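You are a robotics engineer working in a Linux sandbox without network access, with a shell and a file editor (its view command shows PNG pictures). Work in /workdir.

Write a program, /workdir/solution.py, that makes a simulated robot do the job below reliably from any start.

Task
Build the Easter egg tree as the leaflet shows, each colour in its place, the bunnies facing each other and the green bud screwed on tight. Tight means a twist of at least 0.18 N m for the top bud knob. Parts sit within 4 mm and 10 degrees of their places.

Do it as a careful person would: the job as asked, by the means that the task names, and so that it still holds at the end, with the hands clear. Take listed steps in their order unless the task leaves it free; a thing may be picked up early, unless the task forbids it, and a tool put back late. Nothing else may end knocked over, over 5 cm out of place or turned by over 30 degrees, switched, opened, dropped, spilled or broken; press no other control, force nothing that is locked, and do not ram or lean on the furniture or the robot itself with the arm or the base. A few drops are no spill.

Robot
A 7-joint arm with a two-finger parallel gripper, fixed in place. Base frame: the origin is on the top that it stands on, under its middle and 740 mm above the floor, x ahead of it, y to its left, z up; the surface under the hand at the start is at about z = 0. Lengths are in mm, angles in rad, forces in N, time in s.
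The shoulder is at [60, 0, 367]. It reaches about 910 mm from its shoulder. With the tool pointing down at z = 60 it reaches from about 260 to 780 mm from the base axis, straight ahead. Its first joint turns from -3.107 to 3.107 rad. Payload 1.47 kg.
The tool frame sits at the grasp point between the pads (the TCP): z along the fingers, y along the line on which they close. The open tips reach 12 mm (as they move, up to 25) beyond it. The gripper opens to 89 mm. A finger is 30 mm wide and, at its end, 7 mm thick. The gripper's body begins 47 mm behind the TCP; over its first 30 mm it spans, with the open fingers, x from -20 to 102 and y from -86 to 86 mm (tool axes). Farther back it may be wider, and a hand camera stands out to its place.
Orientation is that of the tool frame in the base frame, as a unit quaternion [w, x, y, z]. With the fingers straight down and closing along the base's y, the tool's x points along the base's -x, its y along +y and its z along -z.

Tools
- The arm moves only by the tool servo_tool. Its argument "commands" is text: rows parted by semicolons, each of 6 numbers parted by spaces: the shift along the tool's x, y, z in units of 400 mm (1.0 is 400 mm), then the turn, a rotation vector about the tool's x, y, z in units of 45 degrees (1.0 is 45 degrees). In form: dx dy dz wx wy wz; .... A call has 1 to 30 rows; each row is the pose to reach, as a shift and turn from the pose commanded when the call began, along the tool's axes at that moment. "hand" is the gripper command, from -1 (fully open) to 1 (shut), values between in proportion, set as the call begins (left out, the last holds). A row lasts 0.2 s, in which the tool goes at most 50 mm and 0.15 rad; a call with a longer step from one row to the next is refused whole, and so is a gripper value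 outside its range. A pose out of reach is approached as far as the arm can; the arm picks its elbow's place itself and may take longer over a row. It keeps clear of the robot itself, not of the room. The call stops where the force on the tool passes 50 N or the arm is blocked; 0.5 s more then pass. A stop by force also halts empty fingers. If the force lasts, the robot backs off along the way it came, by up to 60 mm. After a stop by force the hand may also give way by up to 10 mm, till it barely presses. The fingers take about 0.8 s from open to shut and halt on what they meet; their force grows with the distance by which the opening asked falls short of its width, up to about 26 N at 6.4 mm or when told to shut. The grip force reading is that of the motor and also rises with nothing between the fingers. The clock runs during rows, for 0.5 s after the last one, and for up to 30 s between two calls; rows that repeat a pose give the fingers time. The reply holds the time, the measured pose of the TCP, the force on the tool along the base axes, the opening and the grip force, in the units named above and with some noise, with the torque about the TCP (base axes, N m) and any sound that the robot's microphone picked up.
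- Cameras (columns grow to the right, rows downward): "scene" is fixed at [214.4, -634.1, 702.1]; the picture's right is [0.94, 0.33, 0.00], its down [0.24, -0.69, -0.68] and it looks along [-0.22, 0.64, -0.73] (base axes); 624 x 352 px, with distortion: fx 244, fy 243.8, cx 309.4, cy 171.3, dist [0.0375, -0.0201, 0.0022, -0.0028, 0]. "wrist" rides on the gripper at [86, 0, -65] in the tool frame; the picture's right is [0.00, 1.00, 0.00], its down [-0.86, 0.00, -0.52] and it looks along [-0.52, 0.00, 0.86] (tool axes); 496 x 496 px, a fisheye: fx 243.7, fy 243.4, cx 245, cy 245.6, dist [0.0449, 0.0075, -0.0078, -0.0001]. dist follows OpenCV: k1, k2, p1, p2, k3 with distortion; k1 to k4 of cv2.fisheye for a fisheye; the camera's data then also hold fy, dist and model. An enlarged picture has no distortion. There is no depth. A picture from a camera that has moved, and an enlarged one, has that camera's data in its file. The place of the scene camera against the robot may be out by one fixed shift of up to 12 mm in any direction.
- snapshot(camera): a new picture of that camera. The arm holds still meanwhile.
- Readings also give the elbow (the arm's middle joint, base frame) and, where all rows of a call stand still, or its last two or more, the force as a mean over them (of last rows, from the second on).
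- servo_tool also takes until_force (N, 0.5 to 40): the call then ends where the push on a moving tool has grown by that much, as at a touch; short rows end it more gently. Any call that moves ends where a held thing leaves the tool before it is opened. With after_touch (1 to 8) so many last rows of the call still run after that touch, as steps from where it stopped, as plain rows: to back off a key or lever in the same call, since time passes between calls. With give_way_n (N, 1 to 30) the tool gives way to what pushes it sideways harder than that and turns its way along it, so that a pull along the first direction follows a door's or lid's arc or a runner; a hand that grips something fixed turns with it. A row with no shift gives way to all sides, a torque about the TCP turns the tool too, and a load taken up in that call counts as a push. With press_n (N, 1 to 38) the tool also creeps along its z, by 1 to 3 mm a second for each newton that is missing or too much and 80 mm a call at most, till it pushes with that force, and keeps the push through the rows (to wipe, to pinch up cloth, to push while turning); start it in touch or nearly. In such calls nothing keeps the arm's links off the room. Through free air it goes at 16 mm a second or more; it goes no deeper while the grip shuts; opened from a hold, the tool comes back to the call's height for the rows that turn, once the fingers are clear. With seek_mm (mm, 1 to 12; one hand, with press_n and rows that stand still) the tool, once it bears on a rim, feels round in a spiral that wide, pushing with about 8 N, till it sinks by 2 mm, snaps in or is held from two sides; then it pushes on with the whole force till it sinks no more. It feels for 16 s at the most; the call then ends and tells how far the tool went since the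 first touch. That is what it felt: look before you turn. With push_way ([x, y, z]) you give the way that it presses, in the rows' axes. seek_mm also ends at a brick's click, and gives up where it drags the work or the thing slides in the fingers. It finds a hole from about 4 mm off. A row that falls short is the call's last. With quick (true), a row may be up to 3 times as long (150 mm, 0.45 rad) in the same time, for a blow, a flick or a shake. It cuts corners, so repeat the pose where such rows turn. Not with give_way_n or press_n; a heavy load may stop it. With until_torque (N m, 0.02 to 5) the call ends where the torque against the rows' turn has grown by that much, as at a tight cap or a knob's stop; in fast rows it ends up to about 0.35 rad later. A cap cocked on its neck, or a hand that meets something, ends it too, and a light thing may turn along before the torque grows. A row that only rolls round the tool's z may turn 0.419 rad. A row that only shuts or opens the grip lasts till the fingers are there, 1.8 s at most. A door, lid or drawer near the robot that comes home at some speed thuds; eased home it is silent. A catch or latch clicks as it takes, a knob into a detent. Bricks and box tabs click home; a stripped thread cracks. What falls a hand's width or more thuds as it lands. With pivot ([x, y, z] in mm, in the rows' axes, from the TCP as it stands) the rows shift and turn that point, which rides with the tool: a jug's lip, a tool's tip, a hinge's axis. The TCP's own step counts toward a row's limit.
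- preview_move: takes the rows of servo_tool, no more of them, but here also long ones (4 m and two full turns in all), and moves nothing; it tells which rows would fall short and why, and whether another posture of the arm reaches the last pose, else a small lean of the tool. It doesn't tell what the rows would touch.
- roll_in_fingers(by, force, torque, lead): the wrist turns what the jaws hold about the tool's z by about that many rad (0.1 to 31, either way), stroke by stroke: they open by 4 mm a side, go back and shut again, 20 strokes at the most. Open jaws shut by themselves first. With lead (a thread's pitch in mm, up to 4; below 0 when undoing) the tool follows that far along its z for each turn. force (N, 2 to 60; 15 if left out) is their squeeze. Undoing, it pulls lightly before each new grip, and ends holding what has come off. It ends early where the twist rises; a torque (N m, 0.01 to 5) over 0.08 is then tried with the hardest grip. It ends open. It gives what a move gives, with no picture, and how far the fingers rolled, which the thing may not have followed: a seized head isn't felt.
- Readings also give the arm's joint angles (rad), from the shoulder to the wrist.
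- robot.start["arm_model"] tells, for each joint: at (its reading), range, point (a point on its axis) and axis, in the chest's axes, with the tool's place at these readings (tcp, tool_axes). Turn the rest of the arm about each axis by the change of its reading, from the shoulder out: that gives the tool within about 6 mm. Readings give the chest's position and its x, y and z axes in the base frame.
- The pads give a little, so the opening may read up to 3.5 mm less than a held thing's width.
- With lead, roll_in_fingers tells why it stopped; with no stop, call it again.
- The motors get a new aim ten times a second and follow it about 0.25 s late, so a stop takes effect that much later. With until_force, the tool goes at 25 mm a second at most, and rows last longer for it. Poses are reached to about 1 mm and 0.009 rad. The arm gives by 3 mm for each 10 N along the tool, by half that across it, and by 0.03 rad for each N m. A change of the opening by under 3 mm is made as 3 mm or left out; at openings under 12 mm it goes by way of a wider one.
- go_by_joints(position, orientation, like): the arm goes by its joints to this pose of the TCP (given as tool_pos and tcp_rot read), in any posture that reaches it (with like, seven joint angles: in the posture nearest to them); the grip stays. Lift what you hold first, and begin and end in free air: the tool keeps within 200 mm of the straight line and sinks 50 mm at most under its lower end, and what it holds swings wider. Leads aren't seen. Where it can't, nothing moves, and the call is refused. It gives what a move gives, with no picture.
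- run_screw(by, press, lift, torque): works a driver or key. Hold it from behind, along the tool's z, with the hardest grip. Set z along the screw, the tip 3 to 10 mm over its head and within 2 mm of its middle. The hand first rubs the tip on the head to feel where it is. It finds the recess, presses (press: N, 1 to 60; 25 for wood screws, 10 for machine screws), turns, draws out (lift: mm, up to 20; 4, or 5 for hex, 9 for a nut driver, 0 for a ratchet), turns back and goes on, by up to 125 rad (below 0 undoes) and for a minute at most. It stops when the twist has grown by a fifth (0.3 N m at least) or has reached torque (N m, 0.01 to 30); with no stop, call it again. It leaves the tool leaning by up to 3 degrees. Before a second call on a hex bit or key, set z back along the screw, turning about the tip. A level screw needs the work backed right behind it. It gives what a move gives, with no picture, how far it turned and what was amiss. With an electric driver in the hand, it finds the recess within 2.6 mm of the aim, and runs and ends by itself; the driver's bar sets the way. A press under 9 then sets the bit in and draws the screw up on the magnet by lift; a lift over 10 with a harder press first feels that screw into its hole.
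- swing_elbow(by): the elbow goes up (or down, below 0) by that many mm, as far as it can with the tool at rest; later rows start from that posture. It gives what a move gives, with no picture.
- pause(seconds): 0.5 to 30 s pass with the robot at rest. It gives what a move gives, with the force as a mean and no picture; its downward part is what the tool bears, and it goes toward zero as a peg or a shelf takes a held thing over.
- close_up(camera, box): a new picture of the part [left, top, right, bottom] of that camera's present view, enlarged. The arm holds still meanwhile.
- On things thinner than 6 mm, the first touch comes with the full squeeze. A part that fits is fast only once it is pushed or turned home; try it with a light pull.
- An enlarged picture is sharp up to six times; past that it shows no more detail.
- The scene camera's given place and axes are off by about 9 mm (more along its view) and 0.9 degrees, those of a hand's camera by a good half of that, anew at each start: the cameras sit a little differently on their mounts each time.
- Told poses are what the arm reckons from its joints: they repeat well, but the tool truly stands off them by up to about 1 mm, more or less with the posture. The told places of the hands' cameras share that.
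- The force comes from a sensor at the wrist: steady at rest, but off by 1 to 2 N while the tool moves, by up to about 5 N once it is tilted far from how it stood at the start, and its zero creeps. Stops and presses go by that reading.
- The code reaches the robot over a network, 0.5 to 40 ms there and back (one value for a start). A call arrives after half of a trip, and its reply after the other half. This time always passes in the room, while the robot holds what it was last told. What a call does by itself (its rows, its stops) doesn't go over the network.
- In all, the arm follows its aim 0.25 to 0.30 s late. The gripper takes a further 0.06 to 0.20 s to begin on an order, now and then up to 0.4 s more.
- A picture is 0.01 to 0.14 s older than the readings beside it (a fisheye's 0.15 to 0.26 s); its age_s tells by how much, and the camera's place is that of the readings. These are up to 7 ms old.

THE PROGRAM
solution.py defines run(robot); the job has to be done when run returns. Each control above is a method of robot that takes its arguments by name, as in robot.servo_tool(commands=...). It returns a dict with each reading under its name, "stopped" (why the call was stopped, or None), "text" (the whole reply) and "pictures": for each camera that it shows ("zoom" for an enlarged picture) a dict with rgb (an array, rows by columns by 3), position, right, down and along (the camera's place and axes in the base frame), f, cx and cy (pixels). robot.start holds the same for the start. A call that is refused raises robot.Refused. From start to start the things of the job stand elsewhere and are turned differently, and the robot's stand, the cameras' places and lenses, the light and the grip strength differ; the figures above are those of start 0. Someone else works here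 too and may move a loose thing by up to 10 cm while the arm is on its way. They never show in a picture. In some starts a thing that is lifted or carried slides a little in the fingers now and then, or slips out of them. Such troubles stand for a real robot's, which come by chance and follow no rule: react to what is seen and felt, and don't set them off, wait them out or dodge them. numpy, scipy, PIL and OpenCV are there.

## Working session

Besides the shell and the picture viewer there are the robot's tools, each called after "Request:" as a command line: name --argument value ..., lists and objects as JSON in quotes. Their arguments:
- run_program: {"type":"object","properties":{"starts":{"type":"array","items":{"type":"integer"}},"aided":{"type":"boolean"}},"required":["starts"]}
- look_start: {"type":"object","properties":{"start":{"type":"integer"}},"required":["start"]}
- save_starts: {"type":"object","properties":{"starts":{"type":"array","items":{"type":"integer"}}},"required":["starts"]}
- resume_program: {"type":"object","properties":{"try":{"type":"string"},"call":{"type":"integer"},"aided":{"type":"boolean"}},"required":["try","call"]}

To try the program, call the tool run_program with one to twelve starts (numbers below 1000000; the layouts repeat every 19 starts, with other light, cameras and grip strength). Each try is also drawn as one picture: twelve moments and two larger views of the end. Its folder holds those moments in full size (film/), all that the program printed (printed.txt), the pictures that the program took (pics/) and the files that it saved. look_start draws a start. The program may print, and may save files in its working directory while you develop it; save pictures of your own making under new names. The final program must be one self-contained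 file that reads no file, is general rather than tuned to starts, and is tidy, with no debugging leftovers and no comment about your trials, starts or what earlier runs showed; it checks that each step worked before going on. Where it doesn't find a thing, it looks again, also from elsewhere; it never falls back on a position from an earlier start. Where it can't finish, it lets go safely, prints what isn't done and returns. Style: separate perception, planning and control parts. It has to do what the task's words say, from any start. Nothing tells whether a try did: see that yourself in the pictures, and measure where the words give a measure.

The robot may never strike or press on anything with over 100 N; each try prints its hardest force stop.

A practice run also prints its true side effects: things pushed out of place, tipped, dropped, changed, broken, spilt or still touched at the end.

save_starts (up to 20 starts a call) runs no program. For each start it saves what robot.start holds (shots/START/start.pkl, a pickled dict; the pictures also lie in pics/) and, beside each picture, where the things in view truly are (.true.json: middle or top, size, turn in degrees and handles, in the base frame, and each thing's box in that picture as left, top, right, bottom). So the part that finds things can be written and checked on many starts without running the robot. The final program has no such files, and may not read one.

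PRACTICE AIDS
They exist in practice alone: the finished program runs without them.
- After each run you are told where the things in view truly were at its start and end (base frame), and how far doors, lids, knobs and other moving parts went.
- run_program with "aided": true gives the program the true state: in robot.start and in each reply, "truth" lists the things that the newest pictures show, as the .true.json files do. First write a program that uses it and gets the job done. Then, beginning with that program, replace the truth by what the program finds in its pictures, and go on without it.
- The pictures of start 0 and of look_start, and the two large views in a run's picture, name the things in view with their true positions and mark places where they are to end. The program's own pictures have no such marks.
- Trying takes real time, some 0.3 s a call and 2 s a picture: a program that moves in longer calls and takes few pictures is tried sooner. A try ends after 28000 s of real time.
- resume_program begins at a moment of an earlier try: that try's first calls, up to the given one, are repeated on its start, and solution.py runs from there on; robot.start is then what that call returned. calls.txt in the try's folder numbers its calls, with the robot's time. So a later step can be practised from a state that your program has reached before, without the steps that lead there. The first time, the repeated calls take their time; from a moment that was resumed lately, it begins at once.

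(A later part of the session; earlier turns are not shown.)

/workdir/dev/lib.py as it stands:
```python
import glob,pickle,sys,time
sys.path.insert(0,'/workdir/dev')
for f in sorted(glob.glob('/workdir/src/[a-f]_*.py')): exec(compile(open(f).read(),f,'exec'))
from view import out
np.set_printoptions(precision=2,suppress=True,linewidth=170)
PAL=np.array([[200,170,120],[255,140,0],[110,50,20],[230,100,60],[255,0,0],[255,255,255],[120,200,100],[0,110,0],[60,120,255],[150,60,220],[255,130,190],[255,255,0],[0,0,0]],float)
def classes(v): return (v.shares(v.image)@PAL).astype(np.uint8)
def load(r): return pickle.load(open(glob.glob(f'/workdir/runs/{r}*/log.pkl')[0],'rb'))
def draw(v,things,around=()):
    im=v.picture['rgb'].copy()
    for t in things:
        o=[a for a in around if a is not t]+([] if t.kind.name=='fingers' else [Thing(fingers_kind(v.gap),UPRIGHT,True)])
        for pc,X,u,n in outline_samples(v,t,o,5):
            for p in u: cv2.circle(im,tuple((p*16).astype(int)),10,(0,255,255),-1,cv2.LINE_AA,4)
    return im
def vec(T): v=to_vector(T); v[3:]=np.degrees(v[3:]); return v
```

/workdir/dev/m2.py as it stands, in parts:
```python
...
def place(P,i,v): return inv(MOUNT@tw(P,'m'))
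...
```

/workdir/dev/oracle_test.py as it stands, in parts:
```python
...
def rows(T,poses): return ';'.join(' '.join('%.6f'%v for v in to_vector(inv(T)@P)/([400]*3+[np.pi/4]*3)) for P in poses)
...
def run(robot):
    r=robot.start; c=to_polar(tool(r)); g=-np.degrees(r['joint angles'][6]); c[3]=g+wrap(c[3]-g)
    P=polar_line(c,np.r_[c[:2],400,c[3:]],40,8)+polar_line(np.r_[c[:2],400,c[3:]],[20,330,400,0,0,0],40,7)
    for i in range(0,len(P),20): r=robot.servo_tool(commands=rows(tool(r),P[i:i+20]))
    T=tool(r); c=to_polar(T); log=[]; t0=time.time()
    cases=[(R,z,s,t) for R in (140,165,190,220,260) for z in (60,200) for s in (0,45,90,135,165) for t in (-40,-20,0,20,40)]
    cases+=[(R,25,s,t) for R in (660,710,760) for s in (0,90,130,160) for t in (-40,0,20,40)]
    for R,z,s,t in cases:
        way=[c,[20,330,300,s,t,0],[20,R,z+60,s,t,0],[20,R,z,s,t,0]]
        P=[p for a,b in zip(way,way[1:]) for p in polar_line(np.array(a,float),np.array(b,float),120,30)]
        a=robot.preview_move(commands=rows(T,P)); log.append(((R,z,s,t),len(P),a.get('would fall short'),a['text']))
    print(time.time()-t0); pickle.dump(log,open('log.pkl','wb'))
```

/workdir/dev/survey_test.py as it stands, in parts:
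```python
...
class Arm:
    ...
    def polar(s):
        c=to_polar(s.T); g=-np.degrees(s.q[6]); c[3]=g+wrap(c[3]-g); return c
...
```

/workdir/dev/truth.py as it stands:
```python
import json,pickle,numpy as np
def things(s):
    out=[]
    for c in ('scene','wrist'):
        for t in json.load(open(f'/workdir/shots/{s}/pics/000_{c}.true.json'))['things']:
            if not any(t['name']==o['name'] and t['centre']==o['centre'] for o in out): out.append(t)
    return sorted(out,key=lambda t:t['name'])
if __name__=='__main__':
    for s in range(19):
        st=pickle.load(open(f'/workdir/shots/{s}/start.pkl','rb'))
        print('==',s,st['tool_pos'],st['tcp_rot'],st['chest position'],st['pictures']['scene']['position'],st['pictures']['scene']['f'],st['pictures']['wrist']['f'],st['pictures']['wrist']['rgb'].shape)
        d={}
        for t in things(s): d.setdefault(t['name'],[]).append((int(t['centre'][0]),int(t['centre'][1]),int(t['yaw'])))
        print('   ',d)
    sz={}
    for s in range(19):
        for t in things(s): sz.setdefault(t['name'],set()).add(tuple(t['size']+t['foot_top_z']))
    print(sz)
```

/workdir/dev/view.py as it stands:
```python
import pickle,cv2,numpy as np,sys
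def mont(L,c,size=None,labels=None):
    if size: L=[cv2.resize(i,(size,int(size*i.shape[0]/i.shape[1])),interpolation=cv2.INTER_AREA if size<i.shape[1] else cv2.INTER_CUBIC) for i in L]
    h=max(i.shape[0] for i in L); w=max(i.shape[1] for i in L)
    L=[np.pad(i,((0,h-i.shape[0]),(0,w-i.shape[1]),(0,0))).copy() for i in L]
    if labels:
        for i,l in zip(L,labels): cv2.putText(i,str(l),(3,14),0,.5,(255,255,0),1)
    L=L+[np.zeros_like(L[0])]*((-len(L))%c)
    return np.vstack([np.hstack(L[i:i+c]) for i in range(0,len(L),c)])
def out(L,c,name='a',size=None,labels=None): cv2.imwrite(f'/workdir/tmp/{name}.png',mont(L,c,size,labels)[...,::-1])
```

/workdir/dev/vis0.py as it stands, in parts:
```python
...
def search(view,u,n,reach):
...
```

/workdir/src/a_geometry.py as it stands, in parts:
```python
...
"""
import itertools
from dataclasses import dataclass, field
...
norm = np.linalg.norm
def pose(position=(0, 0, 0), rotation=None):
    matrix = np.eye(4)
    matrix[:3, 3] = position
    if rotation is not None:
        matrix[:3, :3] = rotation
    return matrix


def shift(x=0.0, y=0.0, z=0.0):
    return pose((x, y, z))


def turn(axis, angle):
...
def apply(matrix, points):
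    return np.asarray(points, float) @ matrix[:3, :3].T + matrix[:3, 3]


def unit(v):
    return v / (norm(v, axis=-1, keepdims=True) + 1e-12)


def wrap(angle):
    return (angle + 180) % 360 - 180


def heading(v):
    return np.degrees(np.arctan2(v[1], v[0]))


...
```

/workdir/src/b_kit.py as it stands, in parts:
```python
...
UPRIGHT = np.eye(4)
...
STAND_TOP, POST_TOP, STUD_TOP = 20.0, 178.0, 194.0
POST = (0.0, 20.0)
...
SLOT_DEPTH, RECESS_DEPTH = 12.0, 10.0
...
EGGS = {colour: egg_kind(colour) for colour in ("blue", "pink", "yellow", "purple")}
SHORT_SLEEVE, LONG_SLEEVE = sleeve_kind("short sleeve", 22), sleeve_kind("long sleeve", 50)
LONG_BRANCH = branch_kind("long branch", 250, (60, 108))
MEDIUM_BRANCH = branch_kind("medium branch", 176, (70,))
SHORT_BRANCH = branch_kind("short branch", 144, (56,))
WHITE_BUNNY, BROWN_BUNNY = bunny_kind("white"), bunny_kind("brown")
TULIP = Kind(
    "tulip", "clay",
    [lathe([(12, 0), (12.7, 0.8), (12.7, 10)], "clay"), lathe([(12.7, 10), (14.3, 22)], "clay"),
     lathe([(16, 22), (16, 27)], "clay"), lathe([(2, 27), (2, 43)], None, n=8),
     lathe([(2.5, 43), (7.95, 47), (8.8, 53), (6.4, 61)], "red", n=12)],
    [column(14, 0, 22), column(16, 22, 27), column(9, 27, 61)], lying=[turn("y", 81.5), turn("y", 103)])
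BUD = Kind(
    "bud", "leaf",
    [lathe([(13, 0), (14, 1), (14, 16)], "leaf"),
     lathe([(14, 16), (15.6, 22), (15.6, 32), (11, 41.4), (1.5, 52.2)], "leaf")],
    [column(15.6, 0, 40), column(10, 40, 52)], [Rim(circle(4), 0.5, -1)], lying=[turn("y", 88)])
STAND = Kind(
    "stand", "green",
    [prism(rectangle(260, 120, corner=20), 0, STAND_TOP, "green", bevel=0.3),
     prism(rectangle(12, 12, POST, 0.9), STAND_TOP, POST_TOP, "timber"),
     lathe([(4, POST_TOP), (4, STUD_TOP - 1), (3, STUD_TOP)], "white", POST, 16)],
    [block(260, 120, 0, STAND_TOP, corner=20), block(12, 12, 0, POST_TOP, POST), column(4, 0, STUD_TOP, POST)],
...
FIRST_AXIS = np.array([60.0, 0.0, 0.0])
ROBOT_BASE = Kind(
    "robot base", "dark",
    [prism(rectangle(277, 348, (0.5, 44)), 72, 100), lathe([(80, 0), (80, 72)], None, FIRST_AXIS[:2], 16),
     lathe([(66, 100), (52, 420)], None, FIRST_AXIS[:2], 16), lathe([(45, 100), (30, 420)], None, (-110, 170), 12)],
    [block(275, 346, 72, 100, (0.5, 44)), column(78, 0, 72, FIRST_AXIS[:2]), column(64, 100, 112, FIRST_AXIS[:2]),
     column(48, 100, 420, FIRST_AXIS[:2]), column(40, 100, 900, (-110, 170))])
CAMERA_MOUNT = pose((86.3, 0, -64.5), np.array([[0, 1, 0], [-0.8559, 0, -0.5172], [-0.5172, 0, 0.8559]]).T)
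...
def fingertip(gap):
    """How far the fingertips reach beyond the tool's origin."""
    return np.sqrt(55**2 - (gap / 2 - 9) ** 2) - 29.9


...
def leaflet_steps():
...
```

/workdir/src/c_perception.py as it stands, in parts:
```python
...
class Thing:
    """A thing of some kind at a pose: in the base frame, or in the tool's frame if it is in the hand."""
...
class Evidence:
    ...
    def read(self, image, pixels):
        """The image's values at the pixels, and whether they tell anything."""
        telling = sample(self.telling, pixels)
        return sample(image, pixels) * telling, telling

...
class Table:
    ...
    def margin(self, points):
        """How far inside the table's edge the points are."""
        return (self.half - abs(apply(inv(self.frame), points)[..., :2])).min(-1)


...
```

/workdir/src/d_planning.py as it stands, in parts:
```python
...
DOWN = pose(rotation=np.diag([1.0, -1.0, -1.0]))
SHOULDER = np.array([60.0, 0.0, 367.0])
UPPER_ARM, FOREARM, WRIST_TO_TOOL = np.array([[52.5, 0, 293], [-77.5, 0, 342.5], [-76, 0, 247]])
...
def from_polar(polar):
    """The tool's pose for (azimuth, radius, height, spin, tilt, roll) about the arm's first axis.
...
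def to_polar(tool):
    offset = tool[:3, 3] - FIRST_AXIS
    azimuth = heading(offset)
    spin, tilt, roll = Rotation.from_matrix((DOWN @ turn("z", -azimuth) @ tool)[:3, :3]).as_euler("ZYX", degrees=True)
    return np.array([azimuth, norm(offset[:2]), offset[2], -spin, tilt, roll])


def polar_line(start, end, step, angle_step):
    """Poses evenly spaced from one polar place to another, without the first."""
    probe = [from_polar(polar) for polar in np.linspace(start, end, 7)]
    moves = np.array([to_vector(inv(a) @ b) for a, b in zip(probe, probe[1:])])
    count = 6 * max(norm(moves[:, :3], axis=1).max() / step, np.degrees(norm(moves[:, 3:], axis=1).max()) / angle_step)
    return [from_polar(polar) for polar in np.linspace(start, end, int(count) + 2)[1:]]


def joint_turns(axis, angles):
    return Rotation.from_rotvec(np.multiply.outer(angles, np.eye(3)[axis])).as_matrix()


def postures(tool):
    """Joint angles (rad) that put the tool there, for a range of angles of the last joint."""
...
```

```bash
cd /workdir && python - <<'E'
exec(open('/workdir/dev/lib.py').read())
L=load('012'); D={c:(n,f,t) for c,n,f,t in L}
print([ (c,D[c]) for c in ((140,60,0,0),(760,25,160,-40))])
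def sw(c):
    T=from_polar([20,c[0],c[1],c[2],c[3],0]); q=postures(T)
    if not len(q): return '  -'
    q=q[abs(wrap(np.degrees(q[:,0])-20))<100]
    return '%3d'%np.degrees(np.hypot(q[:,2],q[:,4]*.5).min()) if len(q) else '  ?'
for R,z in dict.fromkeys(c[:2] for c in D):
    print('%3d %3d'%(R,z),' | '.join(' '.join(('X' if D[c][1] else '.')+sw(c).strip().ljust(3) for c in D if c[:3]==(R,z,s)) for s in dict.fromkeys(c[2] for c in D if c[:2]==(R,z))))
E
```

```text
[((140, 60, 0, 0), (5, 'row 4, 5 (row 4: joint 4 at its end (1 is at the shoulder); short by 41.0 mm and 0.0 rad; another posture of the arm reaches the last pose)', 'would fall short: row 4, 5 (row 4: joint 4 at its end (1 is at the shoulder); short by 41.0 mm and 0.0 rad; another posture of the arm reaches the last pose)')), ((760, 25, 160, -40), (12, None, 'every row is in reach'))]
140  60 .0   .0   X61  X-   X168 | X14  X44  X61  X100 X44  | X31  X57  X61  X57  X47  | X46  X92  X61  .64  .19  | X151 X115 X61  X51  .18 
140 200 .0   .0   .84  X75  X-   | .11  .6   .84  X72  X73  | .13  X45  X84  X49  X13  | X79  X72  .84  .4   .7   | X-   X73  X84  .1   .14 
165  60 .0   .0   X53  X109 X167 | .12  .17  X53  X56  X35  | X29  X51  X53  X58  .43  | X36  X56  X53  .24  .15  | X149 X83  X53  .28  .16 
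165 200 .0   .0   .52  X70  X-   | .13  .7   .53  X71  X67  | .15  .15  .54  .12  .15  | X71  X71  .55  .5   .9   | X-   X69  X52  .2   .19 
190  60 .0   .0   .41  X54  X162 | .12  .21  .40  X48  X31  | .32  .41  .42  .58  .37  | X31  X51  .43  .16  .13  | X17  X51  .41  .18  .14 
190 200 .0   .0   .0   X69  X-   | .12  .7   .1   X71  X77  | .16  .10  .2   .10  .18  | X64  X71  .4   .6   .14  | X-   X68  .1   .2   .28 
220  60 .0   .0   .0   X55  X100 | .13  .14  .0   .19  X31  | .30  .38  .1   .41  .31  | X31  .19  .2   .16  .12  | X14  X47  .1   .12  .12 
220 200 .0   .0   .0   X70  X85  | .11  .7   .1   .61  X70  | .18  .12  .2   .11  .20  | X86  .65  .4   .7   .33  | X77  X69  .1   .2   .67 
260  60 .0   .0   .0   .0   X-   | .12  .14  .0   .22  .31  | .29  .32  .1   .35  .32  | .31  .22  .1   .13  .13  | .11  .7   .0   .7   .9  
260 200 .0   .0   .0   .65  X76  | .45  .8   .1   .13  .37  | .21  .13  .3   .12  .21  | .44  .12  .4   .10  .62  | X62  .56  .2   .4   .24 
660  25 X-   .0   .0   .0   | .19  .3   .11  .19  | .34  .3   .-   X-   | .23  .0   X-   X-  
710  25 X-   .0   .0   .0   | X-   .5   .9   X-   | .29  .5   X-   X-   | .25  .1   X-   X-  
760  25 X-   X-   .0   .0   | X-   X-   X-   X-   | .24  X-   X-   X-   | .24  X-   X-   X-  
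```

```bash
cd /workdir && python - <<'E'
exec(open('/workdir/dev/lib.py').read())
import re,collections
L=load('012'); D={c:(n,f,t) for c,n,f,t in L}
for c in ((140,60,45,-40),(140,60,90,-40),(140,60,90,40),(165,60,90,-40),(165,60,90,20),(190,60,135,-40),(220,60,165,-40),(190,60,45,40),(140,200,90,40)): print(c,D[c][0],D[c][1][:200])
E
```

```text
(140, 60, 45, -40) 7 row 7 (row 7: the arm would meet the robot's body; short by 46.0 mm and 0.0 rad; no clear posture reaches the last pose from here; it does with the tool turned by [0.087, 0.175, -0.175] rad about the 
(140, 60, 90, -40) 8 row 7, 8 (row 7: the arm would meet the robot's body; short by 4.0 mm and 0.0 rad; no clear posture reaches the last pose from here)
(140, 60, 90, 40) 8 row 7, 8 (row 7: the arm would meet the robot's body; short by 11.0 mm and 0.0 rad; no clear posture reaches the last pose from here; it does with the tool turned by [-0.07, 0.192, 0.175] rad about th
(165, 60, 90, -40) 8 row 8 (row 8: the arm would meet the robot's body; short by 17.0 mm and 0.0 rad; no clear posture reaches the last pose from here; it does with the tool turned by [-0.07, 0.192, -0.175] rad about the 
(165, 60, 90, 20) 8 row 8 (row 8: the arm would meet the robot's body; short by 31.0 mm and 0.0 rad; no clear posture reaches the last pose from here; it does with the tool turned by [-0.087, 0.227, 0.087] rad about the 
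(190, 60, 135, -40) 8 row 7, 8 (row 7: the arm would meet the robot's body; short by 95.0 mm and 0.0 rad; no clear posture reaches the last pose from here; it does with the tool turned by [-0.367, 0.175, -0.332] rad about 
(220, 60, 165, -40) 9 row 7, 8, 9 (row 7: joint 4 at its end (1 is at the shoulder); short by 53.0 mm and 0.0 rad; no clear posture reaches the last pose from here; it does with the tool turned by [-0.052, 0.524, 0.0] rad 
(190, 60, 45, 40) 6 row 5, 6 (row 5: the arm would meet the robot's body; short by 105.0 mm and 0.0 rad; no clear posture reaches the last pose from here; it does with the tool turned by [0.087, 0.175, 0.175] rad about t
(140, 200, 90, 40) 7 row 7 (row 7: the arm would meet the robot's body; short by 60.0 mm and 0.0 rad; another posture of the arm reaches the last pose)
```

```bash
cd /workdir && python - <<'E'
s=open('dev/oracle_test.py').read()
a=s.index('    cases=[(R,z')
s=s[:a]+'''    import re
    for name,(x,y,h,n) in dict(e7=(153,52,17,0),e4=(60,-151,17,-90),s5=(37,232,40,90),b17=(195,33,74,0),b17b=(195,33,42,0)).items():
        for tilt in (-25,-35,-45,35,50,65,75):
            o=[]
            for d in (-90,-60,-30,0,30,60,90):
                G=shift(x,y,h)@turn('z',n+d+(180 if tilt>0 else 0))@DOWN@turn('y',tilt)@shift(0,0,-18); e=to_polar(G); up=to_polar(G@shift(0,0,-70))
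                way=[c,[e[0],330,300,e[3],tilt,0],up,e]
                P=[p for a,b in zip(way,way[1:]) for p in polar_line(np.array(a,float),np.array(b,float),120,30)]
                f=robot.preview_move(commands=rows(T,P)).get('would fall short')
                o.append('  ok ' if not f else '%s%d%s%-3d'%('b' if 'body' in f else 'j',len(P)-int(re.search(r'row (\\d+):',f)[1]),'*' if 'another' in f else ':',float(re.search(r'by ([\\d.]+) mm',f)[1])))
            log.append('%s %3d '%(name,tilt)+' '.join(v.ljust(6) for v in o))
    open('o.txt','w').write('\\n'.join(log))
'''
open('dev/oracle_test2.py','w').write(s)
E
cat src/a_geometry.py src/b_kit.py src/d_planning.py dev/oracle_test2.py > solution.py
```

```text
(no output)
```

Request:
run_program --starts '[7]'

```text
start 7: the program ran to its end; ended at 7 s after 247 calls; force stops 0; side effects: none; picture: runs/013_start7/film.png
truly, at the start (base frame, mm): tree stand middle [343.0, 124.0, 97.0], turned -87.0 degrees; short trunk sleeve middle [288.0, 563.0, 11.0], turned -84.0 degrees; long branch middle [310.0, 338.0, 12.0], turned 175.0 degrees; painted egg middle [316.0, -268.0, 21.0], turned 131.0 degrees; painted egg middle [323.0, -83.0, 21.0], turned 64.0 degrees; painted egg middle [375.0, -349.0, 21.0], turned -152.0 degrees; long trunk sleeve middle [52.0, 421.0, 25.0], turned -140.0 degrees; medium branch middle [217.0, 424.0, 12.0], turned -161.0 degrees; painted egg middle [392.0, -281.0, 21.0], turned -148.0 degrees; painted egg middle [487.0, -55.0, 21.0], turned 149.0 degrees; long trunk sleeve middle [440.0, 454.0, 25.0], turned -153.0 degrees; short branch middle [173.0, 593.0, 12.0], turned 2.0 degrees; painted egg middle [153.0, 52.0, 21.0], turned 74.0 degrees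; painted egg middle [201.0, -185.0, 21.0], turned -22.0 degrees; wooden bunny middle [382.0, -54.0, 38.0], turned -101.0 degrees; potted wooden tulip middle [473.0, -154.0, 31.0], turned -68.0 degrees
truly, at the end (base frame, mm): tree stand middle [343.0, 124.0, 97.0], turned -87.0 degrees; short trunk sleeve middle [288.0, 563.0, 11.0], turned -84.0 degrees; long branch middle [310.0, 338.0, 12.0], turned 175.0 degrees; painted egg middle [316.0, -268.0, 21.0], turned 131.0 degrees; painted egg middle [323.0, -83.0, 21.0], turned 64.0 degrees; painted egg middle [375.0, -349.0, 21.0], turned -152.0 degrees; long trunk sleeve middle [52.0, 421.0, 25.0], turned -140.0 degrees; medium branch middle [217.0, 424.0, 12.0], turned -161.0 degrees; painted egg middle [392.0, -281.0, 21.0], turned -148.0 degrees; painted egg middle [487.0, -55.0, 21.0], turned 149.0 degrees; long trunk sleeve middle [440.0, 454.0, 25.0], turned -153.0 degrees; short branch middle [173.0, 593.0, 12.0], turned 2.0 degrees; painted egg middle [153.0, 52.0, 21.0], turned 74.0 degrees; painted egg middle [201.0, -185.0, 21.0], turned -22.0 degrees; wooden bunny middle [382.0, -54.0, 38.0], turned -101.0 degrees; potted wooden tulip middle [473.0, -154.0, 31.0], turned -68.0 degrees
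```

```bash
cd /workdir && cat runs/013*/o.txt
```

```text
e7 -25 b1:99  j1:47  b0:60    ok   b0:60  b1:23  b1:34 
e7 -35 b1:95  b1:27  b0:6     ok   b0:6   b1:22  b1:45 
e7 -45 b1:76  b1:16    ok     ok     ok   b1:19  b1:58 
e7  35 b1:92  b1:27  b0:6   b0:12  b0:9   b1:22  b1:45 
e7  50 b1:73  b1:12    ok     ok     ok   b1:13  b1:64 
e7  65 b1:67  b0:55    ok     ok     ok   b0*55  b1:78 
e7  75 b1:84  b0:13    ok     ok     ok     ok   b1:86 
e4 -25 j4:13  b1:17  b0:12    ok   b0:12  b1:18  b1:32 
e4 -35 j4:15  b1:16    ok     ok     ok   b1:16  b1:43 
e4 -45 j4:17  b1:7     ok     ok     ok   b1:7   b1:52 
e4  35 b1:43  b1:22    ok     ok     ok   b1:16  b4:2  
e4  50 b1:60  b0:70    ok     ok     ok   b0:72  b4:1  
e4  65 b1:67  b0:42    ok     ok     ok     ok   b1:66 
e4  75 b1:77  b0:18    ok     ok     ok     ok   b1:67 
s5 -25 b0:71  b0:71  b0:53    ok   b0:52  b0:70  b1:67 
s5 -35 b1:12  b1:6   b0:35    ok   b0:35  b2:22  b2:36 
s5 -45 b1:24  b1:7   b0:25    ok   b0:25  b1:6   b3:10 
s5  35 b1:12  b3:5   b4:3   b5*2   b0:35  b2:22  b2:36 
s5  50 b1:30  b3:2   b0:22  b3*12  b0:22  b1:7   b3:19 
s5  65 b1:51  b0:66    ok     ok     ok   b0:66  b4:58 
s5  75 b1:65  b0:57    ok     ok     ok   b0:57  b4:78 
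b17 -25 b1:24  b0:6     ok     ok     ok     ok   b0:20 
b17 -35 b1:8     ok     ok     ok     ok     ok   b0:25 
b17 -45 b1:7     ok     ok     ok     ok     ok   b0:32 
b17  35 b1:8     ok     ok     ok     ok     ok   b0:25 
b17  50 b1:4     ok     ok     ok     ok     ok   b0:37 
b17  65 b0:69    ok     ok     ok     ok     ok   b0:68 
b17  75 b1:9     ok     ok     ok     ok     ok   b1:10 
b17b -25 b1:29    ok     ok     ok     ok     ok   b0:55 
b17b -35 b1:11    ok     ok     ok     ok     ok   b0:64 
b17b -45 b1:4     ok     ok     ok     ok     ok   b1:4  
b17b  35 b1:12    ok     ok     ok     ok     ok   b0:64 
b17b  50 b1:6     ok     ok     ok     ok     ok   b1:6  
b17b  65 b1:20    ok     ok     ok     ok     ok   b1:19 
b17b  75 b1:39    ok     ok     ok     ok     ok   b1:38 
```

```bash
cd /workdir && cat >> src/d_planning.py <<'E'


def swivel(joints):
    """How far the elbow is swung out of the upright plane, as the joints show it."""
    return np.degrees(np.hypot(joints[..., 2], joints[..., 4] / 2))


def likely_posture(tool):
    """The posture with the elbow most nearly up, or None if the tool's pose is out of reach."""
    joints = postures(tool)
    joints = joints[abs(wrap(np.degrees(joints[:, 0]) - heading(tool[:3, 3] - FIRST_AXIS))) < 110]
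    return joints[swivel(joints).argmin()] if len(joints) else None


def link_balls(joints):
    """Balls (x, y, z, radius) along the forearm and the wrist."""
    turns = list(itertools.accumulate((joint_turns(2 - i % 2, angle) for i, angle in enumerate(joints)), np.matmul))
    elbow = SHOULDER + turns[2] @ UPPER_ARM
    wrist = elbow + turns[3] @ FOREARM
    flange = wrist + turns[5] @ (WRIST_TO_TOOL * [1, 0, 0])
    return np.r_[np.linspace([*elbow, 85], [*wrist, 65], 7), np.linspace([*wrist, 65], [*flange, 55], 3)]


# ---- Keeping clear ------------------------------------------------------------------------------


def box_balls(low, high, spacing, radius=0.0):
    """Balls spread over the faces of a box."""
    axes = [np.linspace(a, b, int(np.ceil(abs(b - a) / spacing)) + 1) for a, b in zip(low, high)]
    points = np.stack(np.meshgrid(*axes), -1).reshape(-1, 3)
    points = points[(np.isclose(points, low) | np.isclose(points, high)).any(1)]
    return np.c_[points, np.full(len(points), radius)]


HOUSING_BALLS = np.vstack([
    box_balls((-19, -50, -49), (25, 50, -77), 13, 2), box_balls((-34, -48, -81), (34, 48, -145), 17, 4),
    box_balls((-52, -30, -84), (-36, 30, -114), 15, 3), np.linspace((90, 0, -78, 24), (38, 0, -125, 16), 5),
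    np.linspace((0, 0, -165, 46), (0, 0, -250, 46), 4)])


@functools.lru_cache(maxsize=None)
def finger_balls(gap):
    inner, tip = gap / 2, fingertip(gap)
    knuckle = min(inner + 47, 84)
    bends = [(inner + 12, tip - 30), (inner + 22, tip - 38), (knuckle, tip - 62), (knuckle - 5, tip - 90)]
    link = np.vstack([np.linspace(a, b, 4) for a, b in zip(bends, bends[1:])])
    balls = np.vstack([box_balls((-13.5, inner + 2, tip - 2), (13.5, inner + 5, tip - 44), 6, 2),
                       box_balls((-14, inner + 11, tip - 22), (14, inner + 11, tip - 44), 9, 2),
                       [(x, y, z, 3) for x in (-16, 0, 16) for y, z in link]])
    return np.r_[balls, balls * [1, -1, 1, 1]]


def part_balls(kind):
    balls = []
    for piece in kind.blocks:
        radius = min(piece.half.min(), 8)
        local = box_balls(radius - piece.half, piece.half - radius, 12, radius)
        balls.append(np.c_[apply(piece.frame, local[:, :3]), local[:, 3]])
    return np.vstack(balls)


def moved_balls(frame, balls):
    return np.c_[apply(frame, balls[:, :3]), balls[:, 3]]


class Obstacles:
    """Distances from balls to some things, and to the walls and furniture that stand round the table."""

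    FAR, OPEN_RADIUS = 60.0, 420.0

    def __init__(self, things, table=None):
        blocks = [(thing.pose @ piece.frame, piece) for thing in things for piece in thing.kind.blocks]
        self.table = table
        self.centres = np.array([frame[:3, 3] for frame, _ in blocks])
        self.axes = np.array([frame[:3, :3] for frame, _ in blocks])
        self.halves = np.array([piece.half for _, piece in blocks])
        self.corners = np.array([piece.corner for _, piece in blocks])
        self.extents = np.einsum("bij,bj->bi", abs(self.axes), self.halves)

    def distances(self, balls):
        points, radii = balls[:, :3], balls[:, 3]
        low, high = (points - radii[:, None]).min(0) - self.FAR, (points + radii[:, None]).max(0) + self.FAR
        near = ((self.centres + self.extents > low) & (self.centres - self.extents < high)).all(1)
        nearest = np.full(len(balls), np.inf)
        if near.any():
            corners = self.corners[near, None]
            out = abs((points - self.centres[near, None]) @ self.axes[near]) - self.halves[near, None]
            x, y, z = out[..., 0] + corners, out[..., 1] + corners, out[..., 2]
            side = np.hypot(x.clip(0), y.clip(0)) + np.maximum(x, y).clip(max=0) - corners
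            nearest = (np.hypot(side.clip(0), z.clip(0)) + np.maximum(side, z).clip(max=0)).min(0)
        if self.table:
            within = self.OPEN_RADIUS - norm(points[:, :2] - FIRST_AXIS[:2], axis=1)
            nearest = np.minimum(nearest, np.maximum(self.table.margin(points) - 15, within))
        return np.minimum(nearest - radii, self.FAR)


class Space:
    """The room that the hand and the arm have among the things on the table."""

    def __init__(self, things, table):
        self.room, self.base = Obstacles(things, table), Obstacles([Thing(ROBOT_BASE, UPRIGHT)])

    def clearance(self, tool, gap, load=None, joints=None):
        """The least distance of the hand, its load (balls in the tool's frame) and the arm from anything."""
        fingers, housing = moved_balls(tool, finger_balls(round(gap))), moved_balls(tool, HOUSING_BALLS)
        hand = np.r_[fingers, housing]
        gaps = [self.room.distances(hand).min(), self.base.distances(hand).min() - 5,
                (housing[:, 2] - housing[:, 3]).min(), (fingers[:, 2] - fingers[:, 3]).min() + 12]
        if load is not None:
            load = moved_balls(tool, load)
            gaps += [self.room.distances(load).min(), self.base.distances(load).min()]
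        if joints is not None:
            links = link_balls(joints)
            gaps += [self.room.distances(links).min(), (links[:, 2] - links[:, 3]).min()]
        return min(gaps)

    def effort(self, tools, gap, least=2.0):
        """A cost for working at these poses of the tool, from tightness and awkward reach; None if it can't be."""
        spin = abs(to_polar(tools[0])[3])
        if spin > 166:
            return None
        tightest, strain = Obstacles.FAR, 0.0
        for i, tool in enumerate(tools):
            joints = None
            if i in (0, len(tools) - 1):
                joints = likely_posture(tool) if self.clearance(tool, gap) >= least else None
                if joints is None or swivel(joints) > 75:
                    return None
                strain = max(strain, (swivel(joints) / 28) ** 2 + max(0, 0.9 - joints[3]) * 4)
            tightest = min(tightest, self.clearance(tool, gap, joints=joints))
            if tightest < least:
                return None
        return strain + (spin / 115) ** 4 + max(0, 11 - tightest) ** 2 / 10

    def free_spots(self, kind, near):
        """Roomy places on the table, within easy reach, where a part of that kind can be put down."""
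        spots = np.array([from_polar((azimuth, radius, 0, 0, 0, 0))[:3, 3]
                          for azimuth in range(-110, 111, 5) for radius in range(280, 600, 30)])
        balls = np.c_[spots + [0, 0, 12], np.full(len(spots), kind.radius + 20)]
        room = np.minimum(self.room.distances(balls), self.room.table.margin(spots) - kind.radius - 60)
        chosen = []
        for i in np.argsort(norm(spots - near, axis=1) / 25 + abs(norm(spots - FIRST_AXIS, axis=1) - 400) / 25 - room):
            if room[i] > 0 and all(norm(spots[i] - other) > 70 for other in chosen) and len(chosen) < 4:
                chosen.append(spots[i])
        return chosen


# ---- Routes -------------------------------------------------------------------------------------


def routes(space, start, goal, gap, load=None):
    """Collision-free lists of polar places from start to goal, the low and direct ones first."""
    ends = [from_polar(start), from_polar(goal)]
    end_room = [space.clearance(tool, gap, load) for tool in ends]

    def clear(places):
        for a, b in zip(places, places[1:]):
            for tool in polar_line(a, b, 22, 7):
                needed = min([22] + [room + 0.12 * norm(tool[:3, 3] - end[:3, 3]) for room, end in zip(end_room, ends)])
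                joints = likely_posture(tool)
                if joints is None or space.clearance(tool, gap, load, joints) < needed - 2.5:
                    return False
        return True

    def raised(polar, height, radii=(0, 1e3)):
        return np.r_[polar[0], np.clip(polar[1], *radii), max(polar[2], height), polar[3:]]

    if clear([start, goal]):
        yield [goal]
    for height, radii, lift in itertools.product((110, 170, 240, 300, 360, 420), ((240, 650), (320, 450), (330, 340)), (1e3, 40, 0)):
        places = [start, raised(start, min(height, start[2] + lift)), raised(start, height, radii),
                  raised(goal, height, radii), raised(goal, min(height, goal[2] + lift)), goal]
        places = [start] + [b for a, b in zip(places, places[1:]) if abs(b - a).max() > 1]
        if clear(places):
            yield places[1:]


def viewpoint(target, distance, spin, tilt):
    """The pose of the tool from which the camera looks straight at the target."""
    tool = from_polar((heading(target - FIRST_AXIS), 0, 0, spin, tilt, 0))
    tool[:3, 3] = target - tool[:3, :3] @ apply(CAMERA_MOUNT, (0, 0, distance))
    return tool


# ---- Grasps -------------------------------------------------------------------------------------


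@dataclass(eq=False)
class Hold:
    """A place to hold a part: its middle, the turn of the closing line from y, and how low fingers may come."""

    point: tuple
    width: float
    floor: float
    turn: float = 0.0
    cost: float = 0.0
    pad_x: float = 0.0


def holds(kind):
    if kind in EGGS.values():
        return [Hold((0, 0, 16.5), 32.2, 2.5)]
    if kind is TULIP:
        return [Hold((0, 0, 24.5), 32, RECESS_DEPTH + 2.5)]
    if kind is BUD:
        return [Hold((0, 0, 27), 31.2, 3)]
    if kind is SHORT_SLEEVE:
        return [Hold((0, 0, 15), 27.5, 2)]
    if kind is LONG_SLEEVE:
        return [Hold((0, 0, 30), 27.5, 3), Hold((0, 0, 38), 27.5, 3, cost=0.4, pad_x=-6)]
    if kind in (WHITE_BUNNY, BROWN_BUNNY):
        return [Hold((3, 0, 36), 14, SLOT_DEPTH + 3), Hold((4.7, 0, 66), 19.7, 53, turn=90, cost=6)]
    length = np.ptp(kind.points[:, 0])
    return [Hold((x, 0, 7.5), 28, 1.8, cost=abs(x) / 40) for x in (0, 25, 40, 55, 70, 85) if x < length / 2 - 20]


def pad_point(hold, rooms):
    """Where on the pad the hold goes: well inside it, with the fingers off the ground. rooms: (tilt, height) pairs."""
    tip = fingertip(hold.width)
    options = sorted(itertools.product((0, -3, 3, -6, 6, -9, 9, -11, 11), (12, 10, 8, 6.5, 5, 4)),
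                     key=lambda option: (option[0] - hold.pad_x) ** 2 / 2 + (12 - option[1]) ** 2)
    for x, depth in options:
        slopes = [(np.sin(np.radians(tilt)), np.cos(np.radians(tilt)), room) for tilt, room in rooms]
        if all((depth - 2) * cos + 13.5 * abs(sin) + x * sin + 2 <= room for sin, cos, room in slopes):
            return x, tip - depth
    return None


@dataclass(eq=False)
class Transfer:
    """A way to move a part: the tool's pose in the part's frame, the poses of the part, and the way in and out."""

    cost: float
    part: Thing
    hold: Hold
    grasp: np.ndarray
    start: np.ndarray
    goal: np.ndarray
    way_out: np.ndarray
    opening: float


def same_poses(kind, frame):
    """The poses in which a part of that kind looks the same; a round part that lies keeps its y level."""
    period = kind.period or (15 if frame[2, 2] > 0.9 else 360)
    return [frame @ turn("z", angle) for angle in np.arange(0, 360, period)]


def transfers(space, part, goals, rise, straight=False):
    """All ways to take a part and lower it by rise onto one of the goals, the best first.

    With straight, the tool's axis has to be the part's axis.
    """
    kind, itself, found = part.kind, Obstacles([part]), []
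    tilts = [0] if straight else range(-45, 76, 10) if not part.upright else (-45, -40, -35, -25, -12, 0, 12, 25, 38, 50, 62)
    flips = (0,) if part.upright and not kind.period else (0, 180)
    for hold, flip, tilt in itertools.product(holds(kind), flips, tilts):
        aim = shift(*hold.point) @ turn("z", hold.turn + flip) @ DOWN @ turn("y", tilt)
        starts = [start for start in same_poses(kind, part.pose) if abs((start @ aim)[2, 1]) < 0.2]
        if not starts:
            continue
        first = starts[0] @ aim
        first_tilt = np.degrees(np.arctan2(first[2, 0], -first[2, 2]))
        ground = apply(part.pose, kind.points)[:, 2].min()
        pad = pad_point(hold, [(tilt, hold.point[2] - hold.floor), (first_tilt, first[2, 3] - ground - 1.8)])
        if pad is None or not -50 < first_tilt < 80:
            continue
        grasp = aim @ shift(-pad[0], 0, -pad[1])
        if itself.distances(moved_balls(starts[0] @ grasp, HOUSING_BALLS)).min() < 3:
            continue
        heights = np.linspace(0, rise, int(rise / 20) + 2)
        places = [(space.effort([shift(0, 0, h) @ goal @ grasp for h in heights], hold.width + 8), goal) for goal in goals]
        places = sorted((place for place in places if place[0] is not None), key=lambda place: place[0])
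        picks = sorted(ways_in(space, starts, grasp, hold.width), key=lambda pick: pick[0]) if places else []
        own = hold.cost + ((tilt - 12) / 35) ** 2 + (fingertip(hold.width) - pad[1] < 6) * 0.5
        found += [Transfer(own + pick[0] + place[0], part, hold, grasp, pick[1], place[1], *pick[2:])
                  for pick in picks[:3] for place in places[:3]]
    return sorted(found, key=lambda transfer: transfer.cost)


def ways_in(space, starts, grasp, width):
    """For each pose of the part that can be taken: (cost, that pose, the way out, the fingers' opening)."""
    for start in starts:
        tool = start @ grasp
        overhung = space.base.distances(np.array([[*start[:2, 3], 86, 0]]))[0] < 45
        for extra, cost in ((13, 0), (7, 1.5)):
            way = unit(np.array([0, 0, 1]) - tool[:3, 2] * (4 if overhung else 0.5))
            effort = space.effort([pose(way * d) @ tool for d in (0, 15, 35, HOVER)], width + extra)
            if effort is not None:
                yield effort + cost, start, way, width + extra
                break


HOVER = 65.0
E
sed -i 's/^import itertools/import functools\nimport itertools/' src/a_geometry.py
cat > dev/t_plan.py <<'E'
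exec(open('/workdir/dev/lib.py').read())
from truth import things as truth
KN={'long branch':LONG_BRANCH,'medium branch':MEDIUM_BRANCH,'short branch':SHORT_BRANCH,'long trunk sleeve':LONG_SLEEVE,'short trunk sleeve':SHORT_SLEEVE,'painted egg':EGGS['blue'],'wooden bunny':WHITE_BUNNY,'potted wooden tulip':TULIP,'tree stand':STAND}
for s in map(int,sys.argv[1:]):
    T=[Thing(KN[t['name']],shift(*t['centre'][:2])@turn('z',t['yaw'])) for t in truth(s)]; st=[t for t in T if t.kind is STAND][0]; T.remove(st)
    table=Table(shift(300,100),np.array([800,900])); built=[]; o=[]; t0=time.time()
    for step in leaflet_steps():
        k=EGGS['blue'] if 'egg' in step.kind.name else step.kind; c=[t for t in T if t.kind is k]; part=c[0] if c else Thing(k,shift(60,-620))
        if c: T.remove(part)
        seat=st.pose@step.seat; post=norm(step.seat[:2,3]-POST)<1
        tr=transfers(Space(T+built+[st],table),part,same_poses(k,seat),STUD_TOP+25-seat[2,3] if post else 45,k is BUD)
        if tr:
            x=tr[0]; a,b=to_polar(x.start@x.grasp),to_polar(x.goal@x.grasp); o.append('%s:%.1f t%.0f%s'%(step.kind.name[0]+step.kind.name.split()[-1][:2],x.cost,b[4],' d%d'%x.hold.point[0] if k.period else ''))
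        else: o.append(step.kind.name+' NONE')
        built.append(Thing(k,seat))
    print(s,'%.0fs'%(time.time()-t0),', '.join(o))
E
python dev/t_plan.py 0 17 12 & python dev/t_plan.py 4 7 8; wait
```

```text
0 20s wbu:2.4 t0 d3, bbu:0.7 t0 d3, ttu:5.0 t-12, ttu:5.8 t12, ssl:10.2 t-35, lbr:3.1 t-25 d40, peg:1.5 t-12, peg:3.0 t-12, beg:0.8 t0, beg:1.2 t0, lsl:2.5 t-35, mbr:2.1 t0 d55, yeg:0.7 t0, yeg:0.6 t0, lsl:0.1 t12, sbr:1.5 t12 d25, bbu:0.1 t0, peg:0.8 t0, peg:0.7 t12
17 19s wbu:6.3 t0 d4, bbu:13.4 t-12 d4, tulip NONE, tulip NONE, ssl:9.4 t-35, lbr:3.2 t-25 d40, peg:1.4 t-12, peg:4.9 t-12, beg:1.8 t-12, beg:2.0 t-12, lsl:2.6 t-35, mbr:1.7 t0 d40, yeg:1.3 t-12, yeg:0.7 t0, lsl:0.1 t0, sbr:1.6 t12 d25, bbu:0.1 t0, peg:0.7 t0, peg:0.6 t12
12 18s wbu:0.9 t0 d3, bbu:0.6 t0 d3, ttu:5.5 t12, ttu:5.2 t-12, ssl:9.1 t-35, lbr:3.6 t-25 d40, peg:4.3 t-25, peg:1.9 t-12, beg:1.6 t-12, beg:0.7 t0, lsl:2.2 t-35, mbr:1.6 t0 d40, yeg:0.6 t0, yeg:3.9 t-25, lsl:0.5 t-12, sbr:1.9 t-12 d25, bbu:0.1 t0, peg:1.1 t12, peg:0.7 t0
4 20s wbu:2.6 t0 d3, bbu:0.9 t0 d3, ttu:5.9 t12, tulip NONE, ssl:9.2 t-35, lbr:4.3 t-25 d40, peg:3.7 t-25, peg:3.9 t-12, beg:0.9 t0, beg:0.9 t0, lsl:2.3 t-35, mbr:1.7 t0 d40, yeg:1.2 t-12, yeg:5.0 t-12, lsl:0.1 t0, sbr:1.5 t12 d25, bbu:0.1 t0, peg:0.9 t0, peg:0.8 t0
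7 20s wbu:1.8 t0 d3, bbu:0.8 t0 d3, ttu:5.1 t-12, ttu:5.6 t12, ssl:9.6 t-35, lbr:3.4 t-25 d40, peg:1.6 t-12, peg:2.5 t-12, beg:0.9 t0, beg:1.2 t0, lsl:2.3 t-35, mbr:1.7 t0 d40, yeg:0.5 t12, yellow egg NONE, lsl:0.0 t12, sbr:1.7 t12 d25, bbu:0.1 t0, peg:0.8 t0, peg:0.7 t12
8 20s wbu:0.4 t0 d3, bbu:0.6 t0 d3, ttu:4.7 t-12, ttu:5.4 t12, ssl:9.6 t-35, lbr:3.2 t-25 d40, peg:1.3 t-12, peg:4.2 t0, beg:0.7 t0, beg:2.5 t12, lsl:3.3 t-35, mbr:2.0 t12 d40, yeg:2.6 t-12, yeg:1.4 t0, lsl:0.2 t0, sbr:2.6 t-25 d25, bbu:0.1 t0, peg:0.9 t-12, peg:1.4 t-12
```

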